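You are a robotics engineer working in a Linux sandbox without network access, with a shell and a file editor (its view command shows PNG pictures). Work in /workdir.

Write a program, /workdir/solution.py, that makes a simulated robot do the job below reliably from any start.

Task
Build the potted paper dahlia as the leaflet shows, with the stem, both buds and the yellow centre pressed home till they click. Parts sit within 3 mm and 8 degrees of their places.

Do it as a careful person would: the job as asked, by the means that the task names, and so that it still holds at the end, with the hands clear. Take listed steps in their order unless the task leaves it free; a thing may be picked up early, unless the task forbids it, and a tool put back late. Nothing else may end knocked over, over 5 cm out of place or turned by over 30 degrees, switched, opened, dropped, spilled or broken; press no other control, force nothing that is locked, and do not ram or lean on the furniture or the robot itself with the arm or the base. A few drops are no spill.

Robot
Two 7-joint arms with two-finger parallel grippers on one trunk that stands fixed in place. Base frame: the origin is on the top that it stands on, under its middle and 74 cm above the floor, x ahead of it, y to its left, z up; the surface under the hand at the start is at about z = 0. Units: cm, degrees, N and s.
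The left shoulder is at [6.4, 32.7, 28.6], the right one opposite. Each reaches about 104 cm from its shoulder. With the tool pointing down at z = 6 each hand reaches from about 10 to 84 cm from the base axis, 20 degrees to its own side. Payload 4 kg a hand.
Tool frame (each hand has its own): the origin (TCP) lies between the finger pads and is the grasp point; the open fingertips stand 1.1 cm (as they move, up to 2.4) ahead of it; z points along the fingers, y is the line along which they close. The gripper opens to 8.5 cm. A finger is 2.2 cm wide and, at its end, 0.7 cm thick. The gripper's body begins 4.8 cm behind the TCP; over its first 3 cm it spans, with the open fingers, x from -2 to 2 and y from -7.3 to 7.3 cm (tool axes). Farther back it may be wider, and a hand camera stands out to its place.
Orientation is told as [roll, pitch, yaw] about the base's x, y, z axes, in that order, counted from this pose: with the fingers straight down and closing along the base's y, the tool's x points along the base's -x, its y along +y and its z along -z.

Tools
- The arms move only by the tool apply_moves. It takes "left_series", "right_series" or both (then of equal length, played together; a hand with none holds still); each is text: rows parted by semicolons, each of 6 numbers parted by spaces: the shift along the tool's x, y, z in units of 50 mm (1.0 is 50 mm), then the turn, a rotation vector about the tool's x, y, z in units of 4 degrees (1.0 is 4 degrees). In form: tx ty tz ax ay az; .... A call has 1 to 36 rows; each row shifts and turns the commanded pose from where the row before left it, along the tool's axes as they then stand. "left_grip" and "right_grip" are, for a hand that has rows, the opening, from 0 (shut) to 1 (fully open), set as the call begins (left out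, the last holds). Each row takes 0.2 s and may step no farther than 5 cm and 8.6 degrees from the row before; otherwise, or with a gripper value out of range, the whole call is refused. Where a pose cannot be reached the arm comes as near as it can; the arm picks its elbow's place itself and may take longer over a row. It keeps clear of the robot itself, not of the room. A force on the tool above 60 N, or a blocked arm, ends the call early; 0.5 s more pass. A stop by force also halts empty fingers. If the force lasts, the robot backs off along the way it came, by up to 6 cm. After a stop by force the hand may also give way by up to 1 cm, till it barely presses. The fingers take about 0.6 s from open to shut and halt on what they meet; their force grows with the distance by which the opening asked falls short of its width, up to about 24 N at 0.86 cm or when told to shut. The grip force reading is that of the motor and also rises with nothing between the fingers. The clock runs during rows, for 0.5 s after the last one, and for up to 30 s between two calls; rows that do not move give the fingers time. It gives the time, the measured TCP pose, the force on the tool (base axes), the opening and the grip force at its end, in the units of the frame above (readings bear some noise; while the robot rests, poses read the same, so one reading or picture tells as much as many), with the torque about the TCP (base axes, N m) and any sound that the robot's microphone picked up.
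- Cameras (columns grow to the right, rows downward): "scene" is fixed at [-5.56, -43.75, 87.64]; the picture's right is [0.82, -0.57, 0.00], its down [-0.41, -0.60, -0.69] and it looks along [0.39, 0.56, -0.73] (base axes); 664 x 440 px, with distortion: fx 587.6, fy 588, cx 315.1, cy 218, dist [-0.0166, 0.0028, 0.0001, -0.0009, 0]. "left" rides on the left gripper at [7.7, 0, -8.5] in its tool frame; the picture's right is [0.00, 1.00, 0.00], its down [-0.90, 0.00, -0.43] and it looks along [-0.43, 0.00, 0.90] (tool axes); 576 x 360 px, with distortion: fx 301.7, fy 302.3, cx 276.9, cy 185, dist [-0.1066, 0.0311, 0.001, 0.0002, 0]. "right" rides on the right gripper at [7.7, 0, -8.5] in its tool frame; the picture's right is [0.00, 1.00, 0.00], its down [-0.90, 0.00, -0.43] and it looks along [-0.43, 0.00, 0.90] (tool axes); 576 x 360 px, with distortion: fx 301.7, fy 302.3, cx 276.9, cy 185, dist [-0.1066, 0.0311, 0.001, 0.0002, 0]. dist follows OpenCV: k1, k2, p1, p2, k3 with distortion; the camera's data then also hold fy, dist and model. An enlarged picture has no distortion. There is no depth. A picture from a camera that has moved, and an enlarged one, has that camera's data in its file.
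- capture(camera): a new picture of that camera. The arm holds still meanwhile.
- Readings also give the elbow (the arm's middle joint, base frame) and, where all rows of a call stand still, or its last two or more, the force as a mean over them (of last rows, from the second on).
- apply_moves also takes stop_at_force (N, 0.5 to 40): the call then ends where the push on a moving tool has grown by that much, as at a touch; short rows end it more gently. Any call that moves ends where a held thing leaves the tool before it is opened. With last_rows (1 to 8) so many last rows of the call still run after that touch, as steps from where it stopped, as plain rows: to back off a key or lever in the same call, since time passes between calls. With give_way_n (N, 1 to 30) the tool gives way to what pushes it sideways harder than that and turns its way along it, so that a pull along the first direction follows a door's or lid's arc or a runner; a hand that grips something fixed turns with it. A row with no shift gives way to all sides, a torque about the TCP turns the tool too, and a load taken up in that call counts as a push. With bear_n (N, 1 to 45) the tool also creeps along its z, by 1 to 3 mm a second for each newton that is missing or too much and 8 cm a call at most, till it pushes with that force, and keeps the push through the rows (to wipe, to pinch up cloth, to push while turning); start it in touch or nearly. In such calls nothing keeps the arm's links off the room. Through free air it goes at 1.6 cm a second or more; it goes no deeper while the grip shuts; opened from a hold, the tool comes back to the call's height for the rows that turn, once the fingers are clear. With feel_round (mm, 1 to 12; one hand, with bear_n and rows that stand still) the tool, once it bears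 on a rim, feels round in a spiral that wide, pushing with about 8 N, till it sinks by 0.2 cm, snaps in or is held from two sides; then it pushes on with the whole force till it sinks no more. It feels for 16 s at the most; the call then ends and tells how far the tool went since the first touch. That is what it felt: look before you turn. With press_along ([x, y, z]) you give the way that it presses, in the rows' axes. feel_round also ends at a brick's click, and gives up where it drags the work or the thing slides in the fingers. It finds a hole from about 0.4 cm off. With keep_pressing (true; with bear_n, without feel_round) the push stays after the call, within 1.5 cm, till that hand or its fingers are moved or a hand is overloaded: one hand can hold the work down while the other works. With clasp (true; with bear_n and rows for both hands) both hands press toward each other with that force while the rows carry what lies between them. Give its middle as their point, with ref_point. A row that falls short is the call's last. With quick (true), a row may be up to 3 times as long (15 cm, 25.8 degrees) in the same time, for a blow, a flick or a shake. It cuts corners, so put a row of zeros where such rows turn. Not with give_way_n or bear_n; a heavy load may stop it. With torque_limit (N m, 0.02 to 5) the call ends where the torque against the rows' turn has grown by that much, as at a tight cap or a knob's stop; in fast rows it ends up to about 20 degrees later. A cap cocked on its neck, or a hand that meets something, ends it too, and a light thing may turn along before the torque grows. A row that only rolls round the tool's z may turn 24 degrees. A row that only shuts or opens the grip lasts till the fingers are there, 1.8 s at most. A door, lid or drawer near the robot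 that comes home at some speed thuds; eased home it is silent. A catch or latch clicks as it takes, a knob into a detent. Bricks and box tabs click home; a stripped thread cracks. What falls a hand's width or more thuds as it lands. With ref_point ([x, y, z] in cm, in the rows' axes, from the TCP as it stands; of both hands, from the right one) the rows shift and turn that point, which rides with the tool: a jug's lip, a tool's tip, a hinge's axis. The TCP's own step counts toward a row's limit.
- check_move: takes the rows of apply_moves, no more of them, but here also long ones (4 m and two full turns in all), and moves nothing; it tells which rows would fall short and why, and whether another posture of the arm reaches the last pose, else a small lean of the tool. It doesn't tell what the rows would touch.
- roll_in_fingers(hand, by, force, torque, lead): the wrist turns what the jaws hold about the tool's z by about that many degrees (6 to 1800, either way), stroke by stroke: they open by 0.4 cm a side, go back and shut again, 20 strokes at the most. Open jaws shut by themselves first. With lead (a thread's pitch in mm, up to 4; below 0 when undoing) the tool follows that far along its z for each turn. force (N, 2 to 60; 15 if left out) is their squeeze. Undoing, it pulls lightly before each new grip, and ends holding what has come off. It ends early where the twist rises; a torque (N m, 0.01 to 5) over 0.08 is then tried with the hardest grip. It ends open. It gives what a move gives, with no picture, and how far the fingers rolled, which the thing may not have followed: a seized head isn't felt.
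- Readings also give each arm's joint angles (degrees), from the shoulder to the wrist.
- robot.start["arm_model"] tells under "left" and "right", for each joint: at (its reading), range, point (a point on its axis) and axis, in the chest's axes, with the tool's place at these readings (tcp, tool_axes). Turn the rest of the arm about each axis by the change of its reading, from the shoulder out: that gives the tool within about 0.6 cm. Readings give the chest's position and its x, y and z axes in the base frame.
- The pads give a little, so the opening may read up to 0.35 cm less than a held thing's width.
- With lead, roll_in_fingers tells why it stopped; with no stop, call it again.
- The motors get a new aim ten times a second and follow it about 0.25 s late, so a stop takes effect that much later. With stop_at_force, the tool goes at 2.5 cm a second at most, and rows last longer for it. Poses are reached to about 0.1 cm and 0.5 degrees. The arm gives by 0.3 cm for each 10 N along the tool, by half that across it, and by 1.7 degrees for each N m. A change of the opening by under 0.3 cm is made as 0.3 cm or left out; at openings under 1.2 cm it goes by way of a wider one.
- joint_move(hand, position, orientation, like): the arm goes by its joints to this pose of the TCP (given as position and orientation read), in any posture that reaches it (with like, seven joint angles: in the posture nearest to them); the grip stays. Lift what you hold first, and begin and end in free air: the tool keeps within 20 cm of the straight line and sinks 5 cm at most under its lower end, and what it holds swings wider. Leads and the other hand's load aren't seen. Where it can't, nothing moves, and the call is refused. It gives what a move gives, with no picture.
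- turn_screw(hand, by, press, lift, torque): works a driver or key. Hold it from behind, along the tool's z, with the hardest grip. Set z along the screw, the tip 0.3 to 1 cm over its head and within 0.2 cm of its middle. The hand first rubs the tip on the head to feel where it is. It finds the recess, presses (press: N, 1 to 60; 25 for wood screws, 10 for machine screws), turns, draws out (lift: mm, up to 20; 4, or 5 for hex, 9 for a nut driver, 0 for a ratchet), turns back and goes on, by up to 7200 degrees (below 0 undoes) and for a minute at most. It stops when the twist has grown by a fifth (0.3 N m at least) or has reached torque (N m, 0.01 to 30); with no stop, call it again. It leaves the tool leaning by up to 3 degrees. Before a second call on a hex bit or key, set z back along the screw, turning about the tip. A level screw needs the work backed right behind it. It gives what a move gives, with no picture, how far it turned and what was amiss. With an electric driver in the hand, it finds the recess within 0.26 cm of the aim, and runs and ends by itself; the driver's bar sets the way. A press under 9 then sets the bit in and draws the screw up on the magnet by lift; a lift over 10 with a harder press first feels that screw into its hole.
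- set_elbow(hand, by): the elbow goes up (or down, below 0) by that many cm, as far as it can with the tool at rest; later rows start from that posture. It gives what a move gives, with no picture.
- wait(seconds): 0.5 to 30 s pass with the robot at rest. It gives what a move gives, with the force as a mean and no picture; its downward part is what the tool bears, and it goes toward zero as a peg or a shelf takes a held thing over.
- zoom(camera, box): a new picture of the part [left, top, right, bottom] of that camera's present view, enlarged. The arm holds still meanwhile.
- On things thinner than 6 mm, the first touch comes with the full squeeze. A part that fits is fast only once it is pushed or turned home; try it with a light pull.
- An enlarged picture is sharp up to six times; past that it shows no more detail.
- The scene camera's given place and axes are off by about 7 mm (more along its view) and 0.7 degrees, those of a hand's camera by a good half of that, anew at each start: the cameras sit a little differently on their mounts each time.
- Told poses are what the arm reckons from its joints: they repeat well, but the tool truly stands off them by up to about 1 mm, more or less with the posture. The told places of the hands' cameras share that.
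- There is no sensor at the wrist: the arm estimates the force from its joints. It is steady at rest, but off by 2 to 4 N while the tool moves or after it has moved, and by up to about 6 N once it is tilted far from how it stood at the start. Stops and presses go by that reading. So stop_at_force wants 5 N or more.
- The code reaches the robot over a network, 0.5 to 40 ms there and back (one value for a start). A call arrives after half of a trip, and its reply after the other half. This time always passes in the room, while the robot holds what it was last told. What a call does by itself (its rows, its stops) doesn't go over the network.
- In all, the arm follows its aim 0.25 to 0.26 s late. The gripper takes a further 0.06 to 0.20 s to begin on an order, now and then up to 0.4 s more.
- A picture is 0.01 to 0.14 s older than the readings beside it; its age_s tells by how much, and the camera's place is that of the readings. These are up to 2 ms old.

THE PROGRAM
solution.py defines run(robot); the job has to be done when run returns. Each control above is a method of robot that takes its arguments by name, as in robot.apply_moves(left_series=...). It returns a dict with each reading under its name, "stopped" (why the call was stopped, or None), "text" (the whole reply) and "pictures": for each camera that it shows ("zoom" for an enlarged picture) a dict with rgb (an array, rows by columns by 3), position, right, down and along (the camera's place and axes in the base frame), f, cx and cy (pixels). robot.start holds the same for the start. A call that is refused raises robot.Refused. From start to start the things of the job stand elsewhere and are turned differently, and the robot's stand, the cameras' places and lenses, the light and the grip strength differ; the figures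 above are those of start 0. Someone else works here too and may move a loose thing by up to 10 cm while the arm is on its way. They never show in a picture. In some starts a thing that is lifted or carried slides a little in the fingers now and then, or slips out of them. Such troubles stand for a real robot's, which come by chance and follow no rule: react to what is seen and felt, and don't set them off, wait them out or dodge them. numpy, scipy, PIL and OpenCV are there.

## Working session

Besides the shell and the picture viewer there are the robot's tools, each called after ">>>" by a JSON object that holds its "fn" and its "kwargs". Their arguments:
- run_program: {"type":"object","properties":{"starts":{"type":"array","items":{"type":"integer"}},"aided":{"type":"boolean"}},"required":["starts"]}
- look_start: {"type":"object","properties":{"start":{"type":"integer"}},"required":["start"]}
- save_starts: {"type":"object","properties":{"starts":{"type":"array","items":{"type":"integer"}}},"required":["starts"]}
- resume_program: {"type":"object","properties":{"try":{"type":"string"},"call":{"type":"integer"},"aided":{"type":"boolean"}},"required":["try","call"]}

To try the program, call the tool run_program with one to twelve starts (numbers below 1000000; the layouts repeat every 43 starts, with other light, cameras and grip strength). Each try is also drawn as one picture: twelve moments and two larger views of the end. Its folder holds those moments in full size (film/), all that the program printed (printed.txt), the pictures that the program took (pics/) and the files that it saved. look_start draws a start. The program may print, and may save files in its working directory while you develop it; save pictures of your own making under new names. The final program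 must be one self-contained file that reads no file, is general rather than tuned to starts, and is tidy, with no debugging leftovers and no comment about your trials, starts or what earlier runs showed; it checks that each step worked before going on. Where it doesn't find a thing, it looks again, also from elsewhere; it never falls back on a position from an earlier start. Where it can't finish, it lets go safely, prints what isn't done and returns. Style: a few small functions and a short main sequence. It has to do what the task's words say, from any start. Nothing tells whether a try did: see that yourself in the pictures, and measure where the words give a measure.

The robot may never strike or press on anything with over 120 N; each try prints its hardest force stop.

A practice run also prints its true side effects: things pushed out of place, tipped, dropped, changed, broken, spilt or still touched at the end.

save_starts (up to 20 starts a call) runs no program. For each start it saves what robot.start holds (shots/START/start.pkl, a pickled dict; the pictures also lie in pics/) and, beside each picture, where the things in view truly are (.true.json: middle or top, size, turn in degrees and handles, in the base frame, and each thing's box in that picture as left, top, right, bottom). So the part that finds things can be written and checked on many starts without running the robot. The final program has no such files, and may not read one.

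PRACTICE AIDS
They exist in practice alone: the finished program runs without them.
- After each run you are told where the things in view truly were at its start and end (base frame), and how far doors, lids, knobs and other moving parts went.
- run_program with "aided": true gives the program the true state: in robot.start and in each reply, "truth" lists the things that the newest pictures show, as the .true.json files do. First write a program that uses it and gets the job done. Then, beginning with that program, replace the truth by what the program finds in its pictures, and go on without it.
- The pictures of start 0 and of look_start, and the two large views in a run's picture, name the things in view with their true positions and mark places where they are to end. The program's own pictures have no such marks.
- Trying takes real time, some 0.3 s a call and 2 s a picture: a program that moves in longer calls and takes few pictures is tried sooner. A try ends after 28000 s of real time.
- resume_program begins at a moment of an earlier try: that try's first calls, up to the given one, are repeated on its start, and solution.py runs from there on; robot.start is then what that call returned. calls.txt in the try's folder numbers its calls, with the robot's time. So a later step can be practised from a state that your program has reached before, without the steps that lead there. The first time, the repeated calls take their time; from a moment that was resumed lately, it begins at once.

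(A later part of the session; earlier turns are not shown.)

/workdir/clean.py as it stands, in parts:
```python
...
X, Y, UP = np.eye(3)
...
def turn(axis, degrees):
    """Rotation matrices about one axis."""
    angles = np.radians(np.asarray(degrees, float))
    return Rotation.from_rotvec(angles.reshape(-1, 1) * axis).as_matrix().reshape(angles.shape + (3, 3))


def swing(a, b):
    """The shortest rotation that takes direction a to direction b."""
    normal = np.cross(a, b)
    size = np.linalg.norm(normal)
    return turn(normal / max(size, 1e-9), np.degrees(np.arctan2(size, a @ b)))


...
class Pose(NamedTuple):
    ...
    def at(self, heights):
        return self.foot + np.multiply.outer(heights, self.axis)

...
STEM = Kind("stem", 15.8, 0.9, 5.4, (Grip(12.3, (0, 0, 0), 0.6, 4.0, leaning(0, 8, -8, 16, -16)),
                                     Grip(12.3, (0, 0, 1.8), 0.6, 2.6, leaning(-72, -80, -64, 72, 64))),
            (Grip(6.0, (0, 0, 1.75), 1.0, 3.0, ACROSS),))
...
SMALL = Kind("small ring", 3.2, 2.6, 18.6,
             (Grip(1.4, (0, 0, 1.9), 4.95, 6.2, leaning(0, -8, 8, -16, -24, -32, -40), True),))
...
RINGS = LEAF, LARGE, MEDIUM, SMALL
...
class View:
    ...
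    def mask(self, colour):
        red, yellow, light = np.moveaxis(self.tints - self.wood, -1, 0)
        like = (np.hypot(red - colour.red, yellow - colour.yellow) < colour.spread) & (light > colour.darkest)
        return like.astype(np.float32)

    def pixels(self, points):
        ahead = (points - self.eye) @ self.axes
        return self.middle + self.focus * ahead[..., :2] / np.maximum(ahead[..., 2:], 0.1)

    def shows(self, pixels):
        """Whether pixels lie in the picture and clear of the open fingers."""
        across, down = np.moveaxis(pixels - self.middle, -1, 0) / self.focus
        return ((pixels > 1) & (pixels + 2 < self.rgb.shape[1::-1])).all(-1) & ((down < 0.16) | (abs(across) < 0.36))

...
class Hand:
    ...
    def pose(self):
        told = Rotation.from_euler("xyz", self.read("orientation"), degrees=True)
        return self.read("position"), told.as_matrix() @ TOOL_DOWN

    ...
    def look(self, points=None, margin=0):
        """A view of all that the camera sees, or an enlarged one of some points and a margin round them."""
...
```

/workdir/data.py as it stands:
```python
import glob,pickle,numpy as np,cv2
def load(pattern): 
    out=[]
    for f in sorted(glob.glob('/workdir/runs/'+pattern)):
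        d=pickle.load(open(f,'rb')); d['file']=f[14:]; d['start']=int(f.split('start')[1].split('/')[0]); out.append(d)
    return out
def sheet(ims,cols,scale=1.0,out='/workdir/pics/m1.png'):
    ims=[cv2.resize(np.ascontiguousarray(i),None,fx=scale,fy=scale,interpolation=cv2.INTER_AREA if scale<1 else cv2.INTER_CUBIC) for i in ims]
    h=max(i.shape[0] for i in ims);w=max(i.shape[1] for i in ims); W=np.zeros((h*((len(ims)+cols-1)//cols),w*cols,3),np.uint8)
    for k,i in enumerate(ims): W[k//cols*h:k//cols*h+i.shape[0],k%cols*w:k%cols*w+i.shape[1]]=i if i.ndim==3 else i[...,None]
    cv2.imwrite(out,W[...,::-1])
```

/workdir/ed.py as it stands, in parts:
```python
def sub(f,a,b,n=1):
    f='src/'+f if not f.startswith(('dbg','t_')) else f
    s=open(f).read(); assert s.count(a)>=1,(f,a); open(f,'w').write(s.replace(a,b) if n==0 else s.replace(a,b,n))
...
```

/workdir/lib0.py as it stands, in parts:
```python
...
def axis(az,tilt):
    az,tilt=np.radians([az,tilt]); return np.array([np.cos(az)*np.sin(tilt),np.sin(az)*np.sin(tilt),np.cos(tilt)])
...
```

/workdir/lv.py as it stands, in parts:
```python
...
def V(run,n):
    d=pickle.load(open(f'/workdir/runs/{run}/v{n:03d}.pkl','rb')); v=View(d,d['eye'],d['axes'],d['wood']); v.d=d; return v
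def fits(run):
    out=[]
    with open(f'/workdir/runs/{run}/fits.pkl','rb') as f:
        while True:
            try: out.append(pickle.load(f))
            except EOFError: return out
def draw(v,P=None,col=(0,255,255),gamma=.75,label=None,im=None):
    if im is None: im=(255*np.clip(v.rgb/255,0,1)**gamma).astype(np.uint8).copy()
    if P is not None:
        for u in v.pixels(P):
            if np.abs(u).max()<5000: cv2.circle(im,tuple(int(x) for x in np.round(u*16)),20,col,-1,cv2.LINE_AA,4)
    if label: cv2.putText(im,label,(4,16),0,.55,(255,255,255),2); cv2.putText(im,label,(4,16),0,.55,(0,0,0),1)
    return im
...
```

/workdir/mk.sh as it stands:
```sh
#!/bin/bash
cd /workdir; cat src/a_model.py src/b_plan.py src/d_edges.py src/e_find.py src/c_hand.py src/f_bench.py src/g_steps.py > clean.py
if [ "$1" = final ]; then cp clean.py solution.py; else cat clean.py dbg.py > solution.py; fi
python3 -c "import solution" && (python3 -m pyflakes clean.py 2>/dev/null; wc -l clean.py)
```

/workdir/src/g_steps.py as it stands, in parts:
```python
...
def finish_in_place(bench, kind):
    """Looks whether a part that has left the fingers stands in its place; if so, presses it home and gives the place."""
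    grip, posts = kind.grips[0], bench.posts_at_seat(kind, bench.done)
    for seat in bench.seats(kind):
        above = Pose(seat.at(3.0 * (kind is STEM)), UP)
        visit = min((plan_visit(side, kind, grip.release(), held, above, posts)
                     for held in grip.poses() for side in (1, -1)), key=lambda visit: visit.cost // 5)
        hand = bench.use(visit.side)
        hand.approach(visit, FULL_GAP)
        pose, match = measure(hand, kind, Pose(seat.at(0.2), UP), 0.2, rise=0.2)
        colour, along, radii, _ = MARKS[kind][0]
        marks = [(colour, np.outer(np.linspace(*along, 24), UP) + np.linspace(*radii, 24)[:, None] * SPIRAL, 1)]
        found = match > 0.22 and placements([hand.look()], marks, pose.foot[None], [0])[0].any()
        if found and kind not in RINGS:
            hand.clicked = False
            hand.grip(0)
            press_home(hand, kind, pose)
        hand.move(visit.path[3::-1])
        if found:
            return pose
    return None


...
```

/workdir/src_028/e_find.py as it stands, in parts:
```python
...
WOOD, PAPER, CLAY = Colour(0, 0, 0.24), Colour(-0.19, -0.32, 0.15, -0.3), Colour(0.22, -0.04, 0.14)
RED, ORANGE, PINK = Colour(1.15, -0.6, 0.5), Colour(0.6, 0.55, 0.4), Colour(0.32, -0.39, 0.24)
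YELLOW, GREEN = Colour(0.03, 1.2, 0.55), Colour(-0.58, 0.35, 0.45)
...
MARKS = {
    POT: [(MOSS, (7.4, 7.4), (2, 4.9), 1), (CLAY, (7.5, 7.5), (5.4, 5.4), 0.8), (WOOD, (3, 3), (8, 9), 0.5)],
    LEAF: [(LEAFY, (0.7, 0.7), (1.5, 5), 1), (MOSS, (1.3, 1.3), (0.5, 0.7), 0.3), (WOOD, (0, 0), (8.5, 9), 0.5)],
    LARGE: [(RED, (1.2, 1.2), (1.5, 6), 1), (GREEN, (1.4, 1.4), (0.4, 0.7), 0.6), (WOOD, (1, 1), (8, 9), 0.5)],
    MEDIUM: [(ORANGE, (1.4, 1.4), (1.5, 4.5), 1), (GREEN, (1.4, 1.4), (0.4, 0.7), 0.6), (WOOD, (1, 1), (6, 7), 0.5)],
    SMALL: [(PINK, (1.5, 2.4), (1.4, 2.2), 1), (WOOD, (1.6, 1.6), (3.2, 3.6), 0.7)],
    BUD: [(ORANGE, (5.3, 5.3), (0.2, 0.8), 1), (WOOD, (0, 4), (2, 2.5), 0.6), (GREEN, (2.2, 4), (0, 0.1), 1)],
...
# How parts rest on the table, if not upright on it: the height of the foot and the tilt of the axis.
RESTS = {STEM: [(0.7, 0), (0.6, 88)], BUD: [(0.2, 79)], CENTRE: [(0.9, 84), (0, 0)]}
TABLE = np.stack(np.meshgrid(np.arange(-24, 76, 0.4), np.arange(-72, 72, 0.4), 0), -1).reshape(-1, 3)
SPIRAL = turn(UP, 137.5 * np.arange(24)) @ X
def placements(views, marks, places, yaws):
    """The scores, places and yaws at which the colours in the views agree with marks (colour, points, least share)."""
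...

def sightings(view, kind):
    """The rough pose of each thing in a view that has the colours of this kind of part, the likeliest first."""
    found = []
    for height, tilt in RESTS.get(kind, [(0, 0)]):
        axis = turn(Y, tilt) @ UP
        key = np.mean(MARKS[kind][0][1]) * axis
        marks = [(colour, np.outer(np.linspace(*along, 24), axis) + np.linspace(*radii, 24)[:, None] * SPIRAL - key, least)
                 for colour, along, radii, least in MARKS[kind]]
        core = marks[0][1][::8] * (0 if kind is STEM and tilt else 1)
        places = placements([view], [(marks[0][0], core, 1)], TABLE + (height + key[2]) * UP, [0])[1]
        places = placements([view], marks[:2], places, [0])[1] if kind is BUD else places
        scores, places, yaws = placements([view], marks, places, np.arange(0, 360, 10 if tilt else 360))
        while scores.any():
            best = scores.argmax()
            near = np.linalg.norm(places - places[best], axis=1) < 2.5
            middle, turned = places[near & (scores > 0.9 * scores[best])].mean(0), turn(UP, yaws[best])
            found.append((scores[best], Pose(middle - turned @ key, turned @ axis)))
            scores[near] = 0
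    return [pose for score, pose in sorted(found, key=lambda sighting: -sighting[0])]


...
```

View /workdir/pics/m1.png

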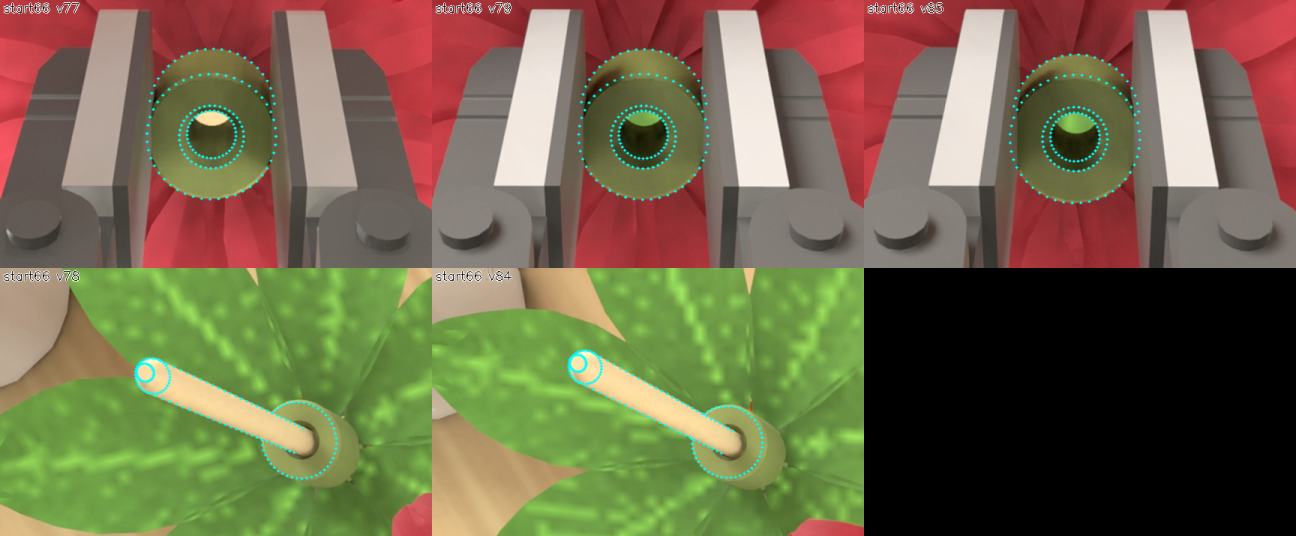

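```bash
cd /workdir && cat x3.py; cat > t16.py <<'EOF'
from lv import *
import os
ims=[]
for run in sorted(glob.glob('runs/034_*')):
    r=run[5:]
    for f in sorted(glob.glob(run+'/v*.pkl')):
        n=int(f[-7:-4]); d=pickle.load(open(f,'rb'))
        for t in d.get('truth') or []:
            if t['name']=='small petal ring' and t['tilt']>20 and d['f']<400:
                v=V(r,n); p=v.pixels(np.array(t['centre']))
                if v.shows(p):
                    x,y=p.astype(int); im=draw(v); im=cv2.copyMakeBorder(im,40,40,40,40,0)[y+5:y+75,x+5:x+75]
                    im=cv2.resize(im,None,fx=3,fy=3,interpolation=cv2.INTER_CUBIC); draw(v,im=im,label=f"{r[9:]} v{n} {t['tilt']} {t['yaw']:.0f}")
                    ims.append(im); print(r,n,t['centre'],t['tilt'],t['yaw'],t['size'],t['foot_top_z'])
sheet(ims[:32],8,1)
EOF
python t16.py | awk 'NR%3==1' | head -20
```

```text
def _run(robot):
    bench=Bench(robot); clear_hands(bench); bench.survey()
    rng=np.random.default_rng(int(abs(robot.start['right_position'][0]*100)))
    for rep in range(3):
      for kind in (MEDIUM,LARGE,LEAF,SMALL)+((CENTRE,STEM) if rep else ()):
        parts=[p for p in bench.loose if p.kind is kind]
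        if not parts: continue
        part=parts[0]; gs=fresh_grasps(bench,part,kind.grips,0)
        if not gs: _log('EXP no grasp',kind.name); continue
        try:
            hand=take(bench,part,min(gs,key=by_cost))
            posts=[(x,y,r,0,30) for x,y,r,_,_ in bench.posts(0)]+ROBOT_POSTS
            places=np.c_[rng.uniform(25,48,300),rng.uniform(-35,35,300),np.zeros(300)]
            spot=places[clearance(places+UP,0,posts).argmax()]; h=rng.choice([18,28,39])
            goal=Pose(spot+h*UP-3*UP-(12*UP if kind is STEM and h>20 else 0),UP) if kind not in (CENTRE,) or rng.random()<.5 else Pose(spot+h*UP,part.pose.axis)
            _,v=carry(hand,[Pose(goal.foot-12*UP*(h>20),goal.axis)],[])
            d=turn(UP,rng.uniform(0,360))@X*rng.choice([0,3,6]); hand.follow(v.path[3]+(2 if h>20 else -8)*UP-d,v.axes,3.5)
            z=hand.read('position')[2]; hand.load=None; hand.follow(hand.aim[0]+2*d+.01,v.axes,np.linalg.norm(d)/2+.1,gap=hand.read('finger_gap')+.5)
            hand.aim=hand.pose(); robot.wait(seconds=2); hand.rise(); hand.grip(FULL_GAP); hand.travel(np.r_[spot[:2],42],turn(UP,90*hand.side)@TOOL_DOWN)
            bench.scan(hand); hand.look(); t=_true(kind,spot)
            _log('EXP',kind.name,f'from {z:.0f} speed {np.linalg.norm(d):.0f}',*([f"tilt {t['tilt']} z {t['centre'][2]} off {np.linalg.norm((t['centre']-spot)[:2]):.0f}"] if t else ['unseen']),'found',not bench.lacks(kind),f"v{_S['n']}")
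        except Trouble as e: _log('EXP',e); clear_hands(bench); bench.survey()
    bench.survey()
034_start1 244 [24.4, 12.6, 1.7] 47 51.0 [5.1, 5.0, 3.2] [-1.8, 5.2]
034_start1 252 [23.9, 17.2, 1.7] 48 -54.0 [5.1, 5.0, 3.2] [-1.9, 5.2]
034_start1 280 [23.9, 17.2, 1.7] 48 -54.0 [5.1, 5.0, 3.2] [-1.9, 5.2]
034_start1 340 [23.9, 17.2, 1.7] 48 -54.0 [5.1, 5.0, 3.2] [-1.9, 5.2]
034_start13 175 [33.3, 26.4, 1.7] 48 -57.0 [5.1, 5.0, 3.2] [-1.9, 5.2]
034_start13 200 [33.3, 26.4, 1.7] 48 -57.0 [5.1, 5.0, 3.2] [-1.9, 5.2]
034_start13 225 [33.3, 26.4, 1.7] 48 -57.0 [5.1, 5.0, 3.2] [-1.9, 5.2]
034_start13 248 [33.3, 26.4, 1.7] 48 -57.0 [5.1, 5.0, 3.2] [-1.9, 5.2]
034_start13 270 [33.3, 26.4, 1.7] 48 -57.0 [5.1, 5.0, 3.2] [-1.9, 5.2]
034_start13 316 [33.3, 26.4, 1.7] 48 -57.0 [5.1, 5.0, 3.2] [-1.9, 5.2]
034_start16 93 [41.4, 1.1, 1.7] 47 -145.0 [5.1, 5.0, 3.2] [-1.8, 5.3]
034_start16 103 [41.4, 1.1, 1.7] 47 -145.0 [5.1, 5.0, 3.2] [-1.8, 5.3]
034_start16 164 [41.4, 1.1, 1.7] 47 -145.0 [5.1, 5.0, 3.2] [-1.8, 5.3]
034_start16 183 [41.4, 1.1, 1.7] 47 -145.0 [5.1, 5.0, 3.2] [-1.8, 5.3]
034_start16 226 [41.4, 1.1, 1.7] 47 -145.0 [5.1, 5.0, 3.2] [-1.8, 5.3]
034_start3 116 [32.2, 8.8, 1.7] 48 -157.0 [5.1, 5.0, 3.2] [-1.9, 5.2]
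034_start3 124 [33.5, 8.8, 1.7] 48 -154.0 [5.1, 5.0, 3.2] [-1.9, 5.2]
034_start3 138 [33.5, 8.8, 1.7] 48 -154.0 [5.1, 5.0, 3.2] [-1.9, 5.2]
034_start3 194 [34.3, 8.3, 1.7] 48 -158.0 [5.1, 5.0, 3.2] [-1.9, 5.2]
034_start3 204 [34.3, 8.3, 1.7] 48 -158.0 [5.1, 5.0, 3.2] [-1.9, 5.2]
```

View /workdir/pics/m1.png

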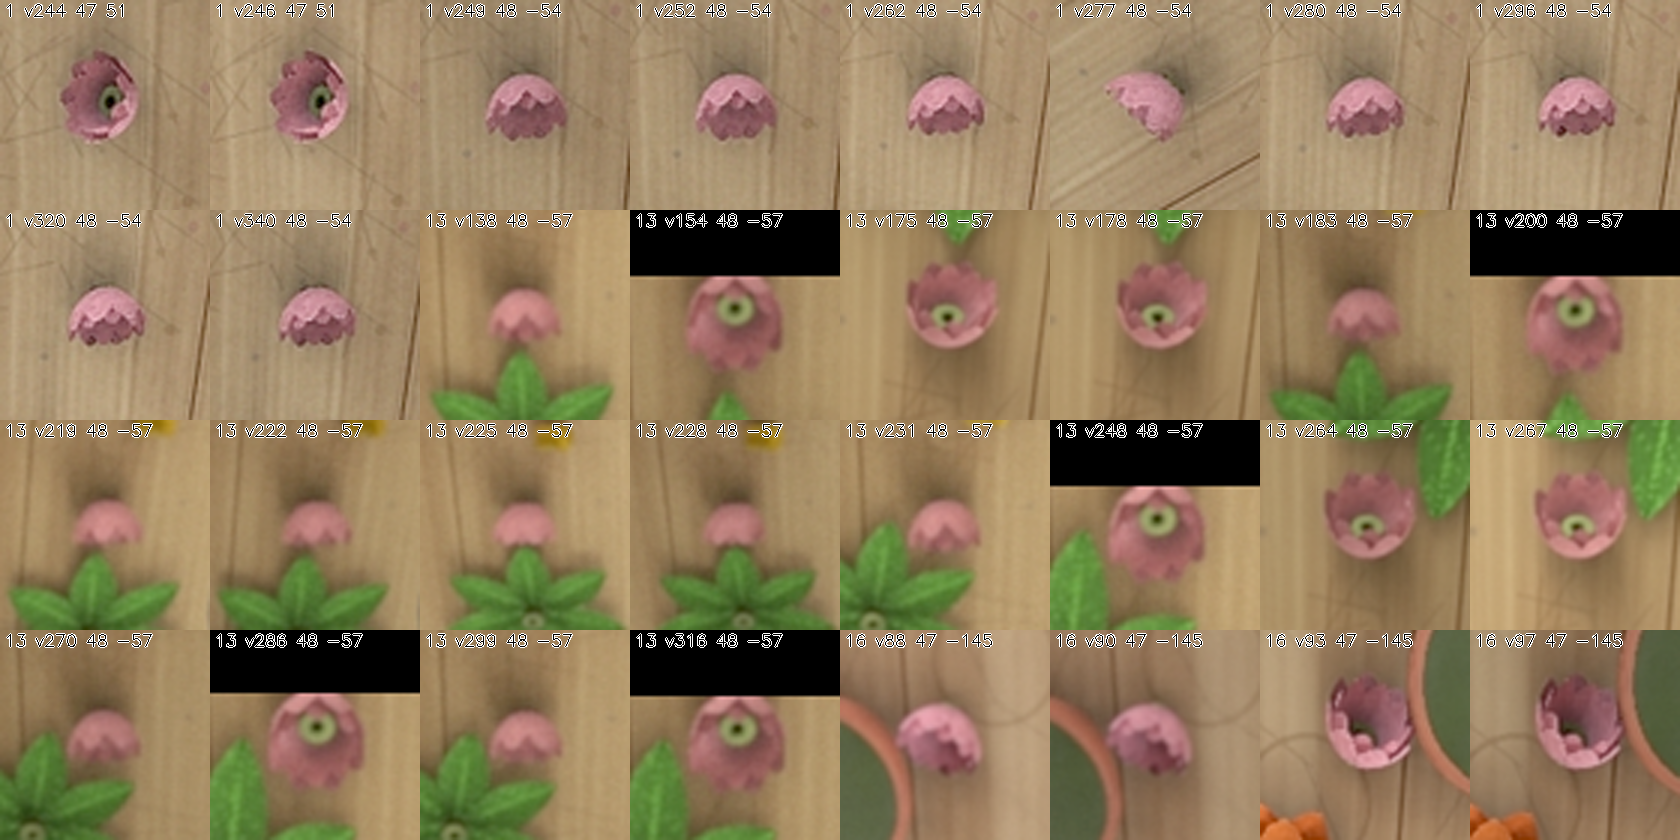

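```bash
cd /workdir && cp -r src src_038 && cat ed.py && cat > t17.py <<'EOF'
# offline: sightings of the small ring, upright and tipped
from lv import *
import clean as c, sys, os
if not os.path.exists('sm_views.pkl'):
    L=[]
    for run in sorted(glob.glob('runs/034_*')+glob.glob('runs/038_*')+glob.glob('runs/031_*')):
        seen=set()
        for f in sorted(glob.glob(run+'/v*.pkl')):
            d=pickle.load(open(f,'rb'))
            if d['f']>400 or d.get('wood') is None or 'pose' not in d or d['pose'][0][2]<35: continue
            T=[t for t in d.get('truth') or [] if t['name']=='small petal ring' and t['centre'][2]<3]
            key=(tuple(np.round(d['eye']/3)),tuple(T[0]['centre']) if T else None)
            if key in seen: continue
            seen.add(key); L.append((run[5:],int(f[-7:-4]),T[0] if T else None))
    pickle.dump(L,open('sm_views.pkl','wb'))
L=pickle.load(open('sm_views.pkl','rb'))
print(len(L),sum(1 for l in L if l[2]),sum(1 for l in L if l[2] and l[2]['tilt']>20))
if __name__=='__main__':
    for r,n,t in L:
        if t and t['tilt']>20:
            v=V(r,n); p=v.pixels(np.array(t['centre']))
            if v.shows(p): print(r,n,t['centre'],t['tilt'],t['yaw'],np.round(v.eye))
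EOF
python t17.py | head -60
```

```text
def sub(f,a,b,n=1):
    f='src/'+f if not f.startswith(('dbg','t_')) else f
    s=open(f).read(); assert s.count(a)>=1,(f,a); open(f,'w').write(s.replace(a,b) if n==0 else s.replace(a,b,n))
def between(f,a,b,new):
    f='src/'+f if not f.startswith(('dbg','t_')) else f
    s=open(f).read(); i=s.index(a); j=s.index(b,i) if b else len(s); open(f,'w').write(s[:i]+new+s[j:])
203 200 61
034_start1 244 [24.4, 12.6, 1.7] 47 51.0 [26.  5. 51.]
034_start1 249 [23.9, 17.2, 1.7] 48 -54.0 [27.  6. 51.]
034_start1 262 [23.9, 17.2, 1.7] 48 -54.0 [34. -0. 51.]
034_start1 277 [23.9, 17.2, 1.7] 48 -54.0 [ 30. -20.  48.]
034_start13 138 [33.3, 26.4, 1.7] 48 -57.0 [34.  0. 50.]
034_start13 154 [33.3, 26.4, 1.7] 48 -57.0 [34. 32. 50.]
034_start13 175 [33.3, 26.4, 1.7] 48 -57.0 [26. 29. 50.]
034_start13 219 [33.3, 26.4, 1.7] 48 -57.0 [48. -9. 50.]
034_start13 225 [33.3, 26.4, 1.7] 48 -57.0 [ 26. -22.  50.]
034_start13 264 [33.3, 26.4, 1.7] 48 -57.0 [30. 28. 50.]
034_start16 88 [41.4, 1.1, 1.7] 47 -145.0 [48. 12. 50.]
034_start16 93 [41.4, 1.1, 1.7] 47 -145.0 [46.  2. 50.]
034_start16 100 [41.4, 1.1, 1.7] 47 -145.0 [25. 16. 45.]
034_start16 103 [41.4, 1.1, 1.7] 47 -145.0 [34.  0. 50.]
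034_start16 176 [41.4, 1.1, 1.7] 47 -145.0 [ 47. -14.  50.]
034_start16 183 [41.4, 1.1, 1.7] 47 -145.0 [44.  7. 50.]
034_start3 116 [32.2, 8.8, 1.7] 48 -157.0 [25.  3. 50.]
034_start3 121 [33.5, 8.8, 1.7] 48 -154.0 [27.  3. 50.]
034_start3 127 [33.5, 8.8, 1.7] 48 -154.0 [45.  2. 51.]
034_start3 138 [33.5, 8.8, 1.7] 48 -154.0 [34.  0. 50.]
034_start3 191 [34.3, 8.3, 1.7] 48 -158.0 [26. 10. 50.]
034_start3 197 [34.3, 8.3, 1.7] 48 -158.0 [46.  3. 50.]
034_start3 204 [34.3, 8.3, 1.7] 48 -158.0 [ 44. -15.  51.]
034_start3 211 [34.3, 8.3, 1.7] 48 -158.0 [26. 26. 50.]
034_start3 220 [34.3, 8.3, 1.7] 48 -158.0 [34.  0. 50.]
034_start7 84 [43.6, 18.5, 1.7] 47 73.0 [40.  7. 50.]
034_start7 89 [43.6, 18.5, 1.7] 47 73.0 [34. -1. 51.]
034_start7 122 [43.6, 18.5, 1.7] 47 73.0 [46. 25. 51.]
034_start7 129 [43.6, 18.5, 1.7] 47 73.0 [26. 28. 50.]
034_start7 136 [43.6, 18.5, 1.7] 47 73.0 [45.  6. 50.]
034_start7 143 [43.6, 18.5, 1.7] 47 73.0 [ 25. -23.  50.]
034_start7 256 [43.6, 18.5, 1.7] 47 73.0 [ 25. -21.  51.]
034_start8 36 [23.1, 11.0, 1.6] 180 -10.0 [26. 24. 51.]
034_start8 41 [23.1, 11.0, 1.6] 180 -10.0 [34.  1. 51.]
034_start8 56 [23.1, 11.0, 1.6] 180 -10.0 [ 25. -24.  51.]
034_start8 105 [23.1, 11.0, 1.6] 180 -10.0 [ 37. -14.  51.]
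034_start8 154 [23.1, 11.0, 1.6] 180 -10.0 [ 27. -28.  51.]
034_start8 248 [23.1, 11.0, 1.6] 180 -10.0 [ 25. -10.  51.]
```

```bash
cd /workdir && python - <<'EOF'
from ed import *
sub('e_find.py','''    SMALL: [(PINK, (1.5, 2.4), (1.4, 2.2), 1), (WOOD, (1.6, 1.6), (3.2, 3.6), 0.7)],''','''    SMALL: [(PINK, (2.5, 2.5), (1.9, 2.2), 1), (GREEN, (1.4, 1.4), (0.45, 0.7), 0.5), (WOOD, (2.4, 2.4), (3, 3.3), 0.7)],''')
sub('e_find.py','CENTRE: [(0.9, 84), (0, 0)]}','CENTRE: [(0.9, 84), (0, 0)], SMALL: [(0, 0), (0.66, 47.5)]}')
sub('e_find.py','''        marks = [(colour, np.outer(np.linspace(*along, 24), axis) + np.linspace(*radii, 24)[:, None] * SPIRAL - key, least)
                 for colour, along, radii, least in MARKS[kind]]
''','''        marks = [(colour, points - key, least) for colour, points, least in marks_round(kind, axis)]
''')
sub('e_find.py','''def sightings(view, kind):''','''def marks_round(kind, axis):
    """A part's marks as points round its foot."""
    spokes = SPIRAL @ swing(UP, axis).T if kind in RINGS else SPIRAL
    return [(colour, np.outer(np.linspace(*along, 24), axis) + np.linspace(*radii, 24)[:, None] * spokes, least)
            for colour, along, radii, least in MARKS[kind]]


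def sightings(view, kind):''')
sub('e_find.py','''        core = marks[0][1][::8] * (0 if kind is STEM and tilt else 1)
        places = placements([view], [(marks[0][0], core, 1)], TABLE + (height + key[2]) * UP, [0])[1]
''','''        core = marks[0][1][::8] * (0 if kind is STEM and tilt else 1)
        places = placements([view], [(marks[0][0], core, 1)], TABLE + (height + key[2]) * UP, [0])[1]
''')
sub('g_steps.py','''        colour, along, radii, _ = MARKS[kind][0]
        marks = [(colour, np.outer(np.linspace(*along, 24), UP) + np.linspace(*radii, 24)[:, None] * SPIRAL, 1)]
        found = match > 0.22 and placements([hand.look()], marks, pose.foot[None], [0])[0].any()
''','''        found = match > 0.22 and placements([hand.look()], marks_round(kind, UP)[:1], pose.foot[None], [0])[0].any()
''')
EOF
./mk.sh; cat > t18.py <<'EOF'
from t17 import *
import inspect
src=inspect.getsource(c.sightings).replace("return [pose for score, pose in sorted(found, key=lambda sighting: -sighting[0])]","return sorted(found, key=lambda sighting: -sighting[0])")
exec(src,c.__dict__)
from collections import Counter
C=Counter()
for r,n,t in L:
    v=V(r,n); vis=t and v.shows(v.pixels(np.array(t['centre'])))
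    S=c.sightings(v,SMALL)
    txt=[f"{s:.2f} t{np.degrees(np.arccos(p.axis[2])):.0f} az{np.degrees(np.arctan2(p.axis[1],p.axis[0])):.0f} e{np.linalg.norm(p.at(1.6)-t['centre']) if t else -1:.1f}" for s,p in S]
    if vis and t['tilt']>20: print(r,n,t['tilt'],txt)
    elif vis:
        ok=S and S[0][1].axis[2]>.9 and np.linalg.norm(S[0][1].at(1.6)-t['centre'])<1
        C[bool(ok)]+=1
        if not ok: print('UPRIGHT MISS',r,n,txt,np.round(v.pixels(np.array(t['centre']))))
    elif S: print('FALSE',r,n,txt)
print(C)
EOF
python t18.py
```

```text
1150 clean.py
203 200 61
UPRIGHT MISS 031_start100 3 ['0.78 t48 az100 e0.5'] [232. 230.]
UPRIGHT MISS 031_start100 44 ['0.70 t48 az40 e0.4', '0.46 t0 az0 e0.6'] [389. 206.]
UPRIGHT MISS 031_start103 51 ['0.88 t48 az-20 e0.4', '0.86 t0 az0 e0.3'] [393. 111.]
UPRIGHT MISS 031_start134 16 ['0.73 t48 az-70 e1.0', '0.63 t0 az0 e0.4'] [178.  89.]
UPRIGHT MISS 031_start134 34 [] [332. 256.]
UPRIGHT MISS 031_start65 3 ['0.75 t48 az110 e0.4', '0.51 t0 az0 e0.3'] [360. 146.]
UPRIGHT MISS 031_start65 43 ['0.71 t48 az120 e0.3', '0.44 t0 az0 e0.9'] [250. 259.]
UPRIGHT MISS 031_start75 3 ['0.77 t48 az90 e0.7', '0.49 t0 az0 e0.6'] [348. 216.]
UPRIGHT MISS 031_start76 3 ['0.78 t48 az60 e0.6', '0.54 t0 az0 e0.7'] [233. 146.]
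UPRIGHT MISS 031_start83 3 ['0.68 t48 az170 e0.6', '0.56 t0 az0 e0.4'] [393. 134.]
UPRIGHT MISS 031_start85 3 ['0.74 t48 az-120 e0.6', '0.66 t0 az0 e0.3'] [369. 179.]
UPRIGHT MISS 031_start96 3 ['0.67 t48 az120 e0.7'] [231. 237.]
034_start1 244 47 []
034_start1 249 48 []
034_start1 262 48 []
034_start1 277 48 []
UPRIGHT MISS 034_start13 3 ['0.79 t48 az50 e0.4', '0.77 t0 az0 e0.5'] [399. 136.]
UPRIGHT MISS 034_start13 38 [] [457. 195.]
UPRIGHT MISS 034_start13 43 [] [338. 247.]
UPRIGHT MISS 034_start13 48 ['0.80 t48 az100 e0.3', '0.61 t0 az0 e0.4'] [165. 225.]
UPRIGHT MISS 034_start13 89 [] [379. 225.]
034_start13 138 48 []
034_start13 154 48 ['0.93 t48 az90 e0.3', '0.69 t0 az0 e0.1']
034_start13 175 48 ['0.51 t48 az-40 e1.0']
034_start13 219 48 []
034_start13 225 48 []
034_start13 264 48 []
034_start16 88 47 []
034_start16 93 47 []
034_start16 100 47 []
034_start16 103 47 []
034_start16 176 47 []
034_start16 183 47 []
UPRIGHT MISS 034_start3 37 ['0.81 t48 az-100 e0.6'] [164.   4.]
UPRIGHT MISS 034_start3 40 ['0.61 t48 az-140 e0.3'] [453. 191.]
UPRIGHT MISS 034_start3 75 ['0.91 t48 az-120 e0.9', '0.75 t0 az0 e0.3'] [190.  10.]
034_start3 116 48 []
034_start3 121 48 []
034_start3 127 48 []
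034_start3 138 48 []
034_start3 191 48 []
034_start3 197 48 []
034_start3 204 48 []
034_start3 211 48 []
034_start3 220 48 []
UPRIGHT MISS 034_start7 3 ['0.70 t48 az60 e0.6', '0.51 t0 az0 e0.5'] [260. 171.]
UPRIGHT MISS 034_start7 46 ['1.08 t48 az40 e0.7', '1.05 t0 az0 e0.5'] [346.   9.]
034_start7 84 47 []
034_start7 89 47 []
034_start7 122 47 ['1.08 t48 az40 e0.5', '0.59 t0 az0 e0.7']
034_start7 129 47 []
034_start7 136 47 []
034_start7 143 47 []
034_start7 256 47 []
UPRIGHT MISS 034_start8 26 ['0.60 t48 az130 e0.5'] [292. 224.]
034_start8 36 180 ['1.01 t48 az60 e0.5', '0.62 t0 az0 e0.4']
034_start8 41 180 ['1.06 t48 az-60 e0.3', '0.58 t0 az0 e0.0']
034_start8 56 180 ['0.48 t48 az-60 e0.5']
034_start8 105 180 ['0.57 t48 az-100 e0.4']
034_start8 154 180 ['0.44 t48 az-40 e0.3']
034_start8 248 180 ['0.82 t48 az-70 e0.2']
UPRIGHT MISS 038_start64 3 ['0.74 t48 az100 e0.6', '0.67 t0 az0 e0.1'] [364. 176.]
UPRIGHT MISS 038_start66 3 ['0.93 t48 az110 e0.5', '0.68 t0 az0 e0.1'] [301.  57.]
UPRIGHT MISS 038_start66 48 ['0.64 t48 az-100 e0.3', '0.50 t0 az0 e0.1'] [392.  38.]
UPRIGHT MISS 038_start66 86 ['0.72 t48 az20 e0.3', '0.44 t0 az0 e0.1'] [337. 287.]
UPRIGHT MISS 038_start68 3 ['0.81 t48 az90 e0.6', '0.67 t0 az0 e0.4'] [358. 185.]
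UPRIGHT MISS 038_start71 3 ['0.72 t48 az100 e0.7', '0.71 t0 az0 e0.4'] [385. 154.]
UPRIGHT MISS 038_start72 42 ['0.86 t48 az30 e0.4', '0.63 t0 az0 e0.3'] [301. 139.]
UPRIGHT MISS 038_start74 3 ['0.75 t48 az50 e0.6', '0.75 t0 az0 e0.3'] [360. 159.]
UPRIGHT MISS 038_start77 3 ['0.68 t48 az90 e0.5', '0.58 t0 az0 e0.6'] [354. 161.]
UPRIGHT MISS 038_start78 3 ['0.81 t48 az100 e0.3', '0.47 t0 az0 e0.6'] [314. 210.]
UPRIGHT MISS 038_start78 25 ['1.04 t48 az10 e0.4', '1.01 t0 az0 e0.2'] [326.  31.]
UPRIGHT MISS 038_start81 39 [] [273. 227.]
UPRIGHT MISS 038_start82 81 ['0.81 t48 az120 e0.6', '0.77 t0 az0 e0.2'] [410. 125.]
Counter({False: 36, True: 23})
```

```bash
cd /workdir && cat > t19.py <<'EOF'
from lv import *
import os
if not os.path.exists('sm_zoom.pkl'):
    L=[]
    for run in sorted(glob.glob('runs/034_*')+glob.glob('runs/038_*')):
        seen=set()
        for f in sorted(glob.glob(run+'/v*.pkl')):
            d=pickle.load(open(f,'rb'))
            if d['f']<400 or d.get('wood') is None or 'measure' not in d['ctx']: continue
            T=[t for t in d.get('truth') or [] if t['name']=='small petal ring' and t['centre'][2]<3]
            if not T: continue
            v=V(run[5:],int(f[-7:-4])); p=v.pixels(np.array(T[0]['centre']))
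            if np.abs(p-(288,180)).max()>110: continue
            key=(tuple(np.round(d['eye']/3)),tuple(T[0]['centre']))
            if key in seen: continue
            seen.add(key); L.append((run[5:],int(f[-7:-4]),T[0]))
    pickle.dump(L,open('sm_zoom.pkl','wb'))
Z=pickle.load(open('sm_zoom.pkl','rb'))
if __name__=='__main__':
    print(len(Z),sum(t['tilt']>20 for _,_,t in Z))
    ims=[draw(V(r,n),label=f"{r[9:]} v{n} {t['tilt']}")[:,:] for r,n,t in Z if t['tilt']>20][:20]+[draw(V(r,n),label=f"{r[9:]} v{n} {t['tilt']}") for r,n,t in Z if t['tilt']<20][::9][:5]
    sheet(ims,5,.6)
EOF
python t19.py
```

```text
95 31
```

View /workdir/pics/m1.png

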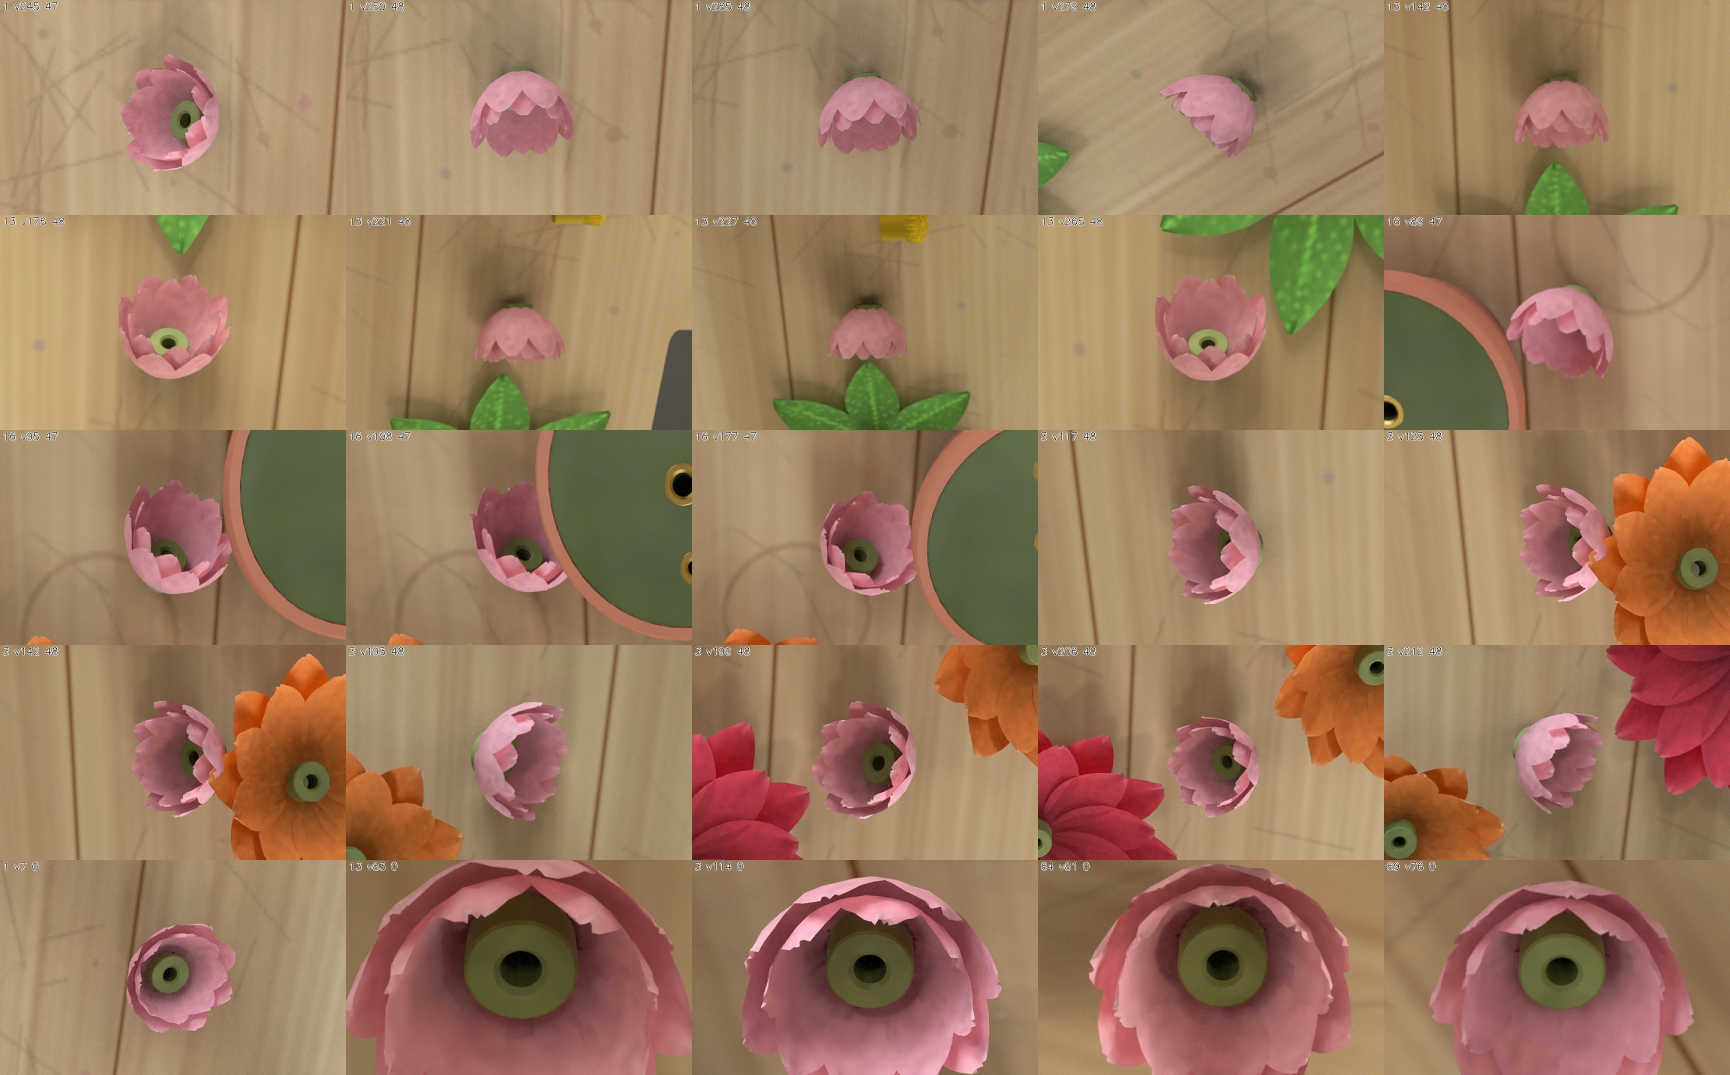

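```bash
cd /workdir && python - <<'EOF'
from ed import *
sub('e_find.py','''    SMALL: [(PINK, (2.5, 2.5), (1.9, 2.2), 1), (GREEN, (1.4, 1.4), (0.45, 0.7), 0.5), (WOOD, (2.4, 2.4), (3, 3.3), 0.7)],''','''    SMALL: [(PINK, (1.5, 2.4), (1.4, 2.2), 1), (WOOD, (1.6, 1.6), (3.2, 3.6), 0.7)],''')
sub('e_find.py','CENTRE: [(0.9, 84), (0, 0)], SMALL: [(0, 0), (0.66, 47.5)]}','CENTRE: [(0.9, 84), (0, 0)]}')
sub('e_find.py','''    spokes = SPIRAL @ swing(UP, axis).T if kind in RINGS else SPIRAL
''','')
sub('e_find.py','''[:, None] * spokes, least)''','''[:, None] * SPIRAL, least)''')
EOF
./mk.sh; cat > t20.py <<'EOF'
from t19 import *
from scipy.optimize import minimize
D=(turn(UP,np.arange(0,360,15))@X)
def support(v):
    m=cv2.morphologyEx(v.mask(PINK),cv2.MORPH_OPEN,np.ones((5,5)))
    px=np.argwhere(m)[:,::-1]
    return (px@D[:,:2].T).max(0) if len(px) else None
def model(prof): return np.concatenate([r*D+h*UP for h,r in prof])
AX=np.r_[[np.eye(3)],turn(UP,np.arange(0,360,10))@turn(Y,47.5),[turn(Y,180)]]
FZ=np.r_[0,[.66]*36,3.2]
def errs(v,sup,c,prof):
    P=model(prof)@AX.swapaxes(1,2); foot=c*(1,1,0)-1.6*AX[:,:,2]*(1,1,0)+FZ[:,None]*UP
    s=(v.pixels(foot[:,None]+P)@D[:,:2].T).max(1)
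    d=(s-sup)/v.focus*((c-v.eye)@v.axes[:,2]); d=d-d@D[:,:2]@D[:,:2].T/12
    return np.sqrt((d**2).mean(1))
if __name__=='__main__':
    data=[(r,n,t,V(r,n)) for r,n,t in Z]; data=[(r,n,t,v,support(v)) for r,n,t,v in data if v.eye[2]>40]
    def cls(t): return slice(0,1) if t['tilt']<20 else slice(1,37) if t['tilt']<100 else slice(37,38)
    def loss(x): return np.mean([min(errs(v,s,np.array(t['centre']),x.reshape(-1,2))[cls(t)].min(),.12) for r,n,t,v,s in data])
    x=np.array([(0.3,1.1),(0.9,1.9),(1.8,2.35),(2.6,2.5),(3.1,2.3)]).ravel()
    x=minimize(loss,x,method='Powell',options=dict(maxiter=3,xtol=.02)).x; print(np.round(x.reshape(-1,2),2),loss(x))
    for r,n,t,v,s in data:
        e=errs(v,s,np.array(t['centre']),x.reshape(-1,2))
        F=[f for f in fits(r) if n in f['views']]
        print(r[4:],n,t['tilt'],f"up {e[0]:.2f} tip {e[1:37].min():.2f} az {10*e[1:37].argmin()} flip {e[37]:.2f} hub {max(f['match'] for f in F):.2f}")
EOF
python t20.py
```

```text
1149 clean.py
[[0.35 1.21]
 [2.28 1.66]
 [1.75 2.32]
 [2.84 2.49]
 [2.99 2.4 ]] 0.05778987229855219
start1 7 0 up 0.05 tip 0.07 az 330 flip 0.12 hub 0.48
start1 112 0 up 0.05 tip 0.20 az 170 flip 0.14 hub 0.47
start1 117 0 up 0.05 tip 0.07 az 330 flip 0.12 hub 0.47
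start1 245 47 up 0.19 tip 0.05 az 340 flip 0.13 hub 0.25
start1 250 48 up 0.34 tip 0.06 az 90 flip 0.30 hub 0.12
start1 265 48 up 0.37 tip 0.06 az 90 flip 0.34 hub 0.11
start1 279 48 up 0.43 tip 0.08 az 90 flip 0.42 hub 0.08
start13 7 0 up 0.04 tip 0.06 az 340 flip 0.11 hub 0.46
start13 85 0 up 0.04 tip 0.14 az 50 flip 0.12 hub 0.46
start13 103 0 up 0.04 tip 0.06 az 290 flip 0.08 hub 0.47
start13 142 48 up 0.40 tip 0.05 az 90 flip 0.38 hub 0.09
start13 176 48 up 0.22 tip 0.05 az 90 flip 0.16 hub 0.19
start13 221 48 up 0.40 tip 0.07 az 90 flip 0.39 hub 0.13
start13 227 48 up 0.37 tip 0.05 az 90 flip 0.40 hub 0.15
start13 265 48 up 0.24 tip 0.05 az 90 flip 0.16 hub 0.21
start16 38 0 up 0.06 tip 0.06 az 150 flip 0.10 hub 0.45
start16 89 47 up 0.32 tip 0.05 az 250 flip 0.29 hub 0.10
start16 95 47 up 0.28 tip 0.06 az 240 flip 0.18 hub 0.16
start16 108 47 up 0.39 tip 0.21 az 50 flip 0.30 hub 0.22
start16 177 47 up 0.16 tip 0.08 az 240 flip 0.12 hub 0.25
start3 32 0 up 0.04 tip 0.09 az 30 flip 0.10 hub 0.47
start3 117 48 up 0.28 tip 0.05 az 350 flip 0.22 hub 0.14
start3 123 48 up 0.31 tip 0.09 az 0 flip 0.25 hub 0.14
start3 142 48 up 0.24 tip 0.06 az 0 flip 0.18 hub 0.16
start3 193 48 up 0.31 tip 0.05 az 350 flip 0.25 hub 0.14
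start3 199 48 up 0.12 tip 0.05 az 350 flip 0.10 hub 0.28
start3 206 48 up 0.17 tip 0.07 az 350 flip 0.13 hub 0.23
start3 212 48 up 0.34 tip 0.05 az 350 flip 0.28 hub 0.16
start3 224 48 up 0.23 tip 0.05 az 350 flip 0.17 hub 0.14
start7 7 0 up 0.05 tip 0.07 az 250 flip 0.09 hub 0.47
start7 85 47 up 0.31 tip 0.04 az 40 flip 0.26 hub 0.11
start7 93 47 up 0.37 tip 0.04 az 40 flip 0.34 hub 0.11
start7 131 47 up 0.31 tip 0.04 az 40 flip 0.23 hub 0.11
start7 137 47 up 0.29 tip 0.04 az 40 flip 0.23 hub 0.12
start7 144 47 up 0.43 tip 0.11 az 40 flip 0.42 hub 0.15
start7 257 47 up 0.42 tip 0.10 az 40 flip 0.42 hub 0.14
start8 7 0 up 0.10 tip 0.07 az 300 flip 0.11 hub 0.47
start8 37 180 up 0.11 tip 0.08 az 80 flip 0.04 hub 0.38
start8 44 180 up 0.10 tip 0.08 az 330 flip 0.03 hub 0.33
start64 6 0 up 0.04 tip 0.08 az 330 flip 0.09 hub 0.44
start66 7 0 up 0.04 tip 0.23 az 340 flip 0.14 hub 0.48
start68 7 0 up 0.04 tip 0.07 az 310 flip 0.10 hub 0.47
start69 7 0 up 0.04 tip 0.09 az 330 flip 0.10 hub 0.44
start71 6 0 up 0.05 tip 0.07 az 300 flip 0.12 hub 0.45
start72 7 0 up 0.04 tip 0.07 az 320 flip 0.10 hub 0.45
start74 7 0 up 0.04 tip 0.06 az 310 flip 0.09 hub 0.44
start77 7 0 up 0.13 tip 0.12 az 280 flip 0.14 hub 0.51
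start78 7 0 up 0.04 tip 0.09 az 280 flip 0.09 hub 0.48
start80 7 0 up 0.08 tip 0.09 az 330 flip 0.11 hub 0.49
start81 7 0 up 0.05 tip 0.08 az 320 flip 0.10 hub 0.47
start82 7 0 up 0.09 tip 0.09 az 340 flip 0.12 hub 0.43
start82 82 0 up 0.05 tip 0.07 az 330 flip 0.11 hub 0.45
```

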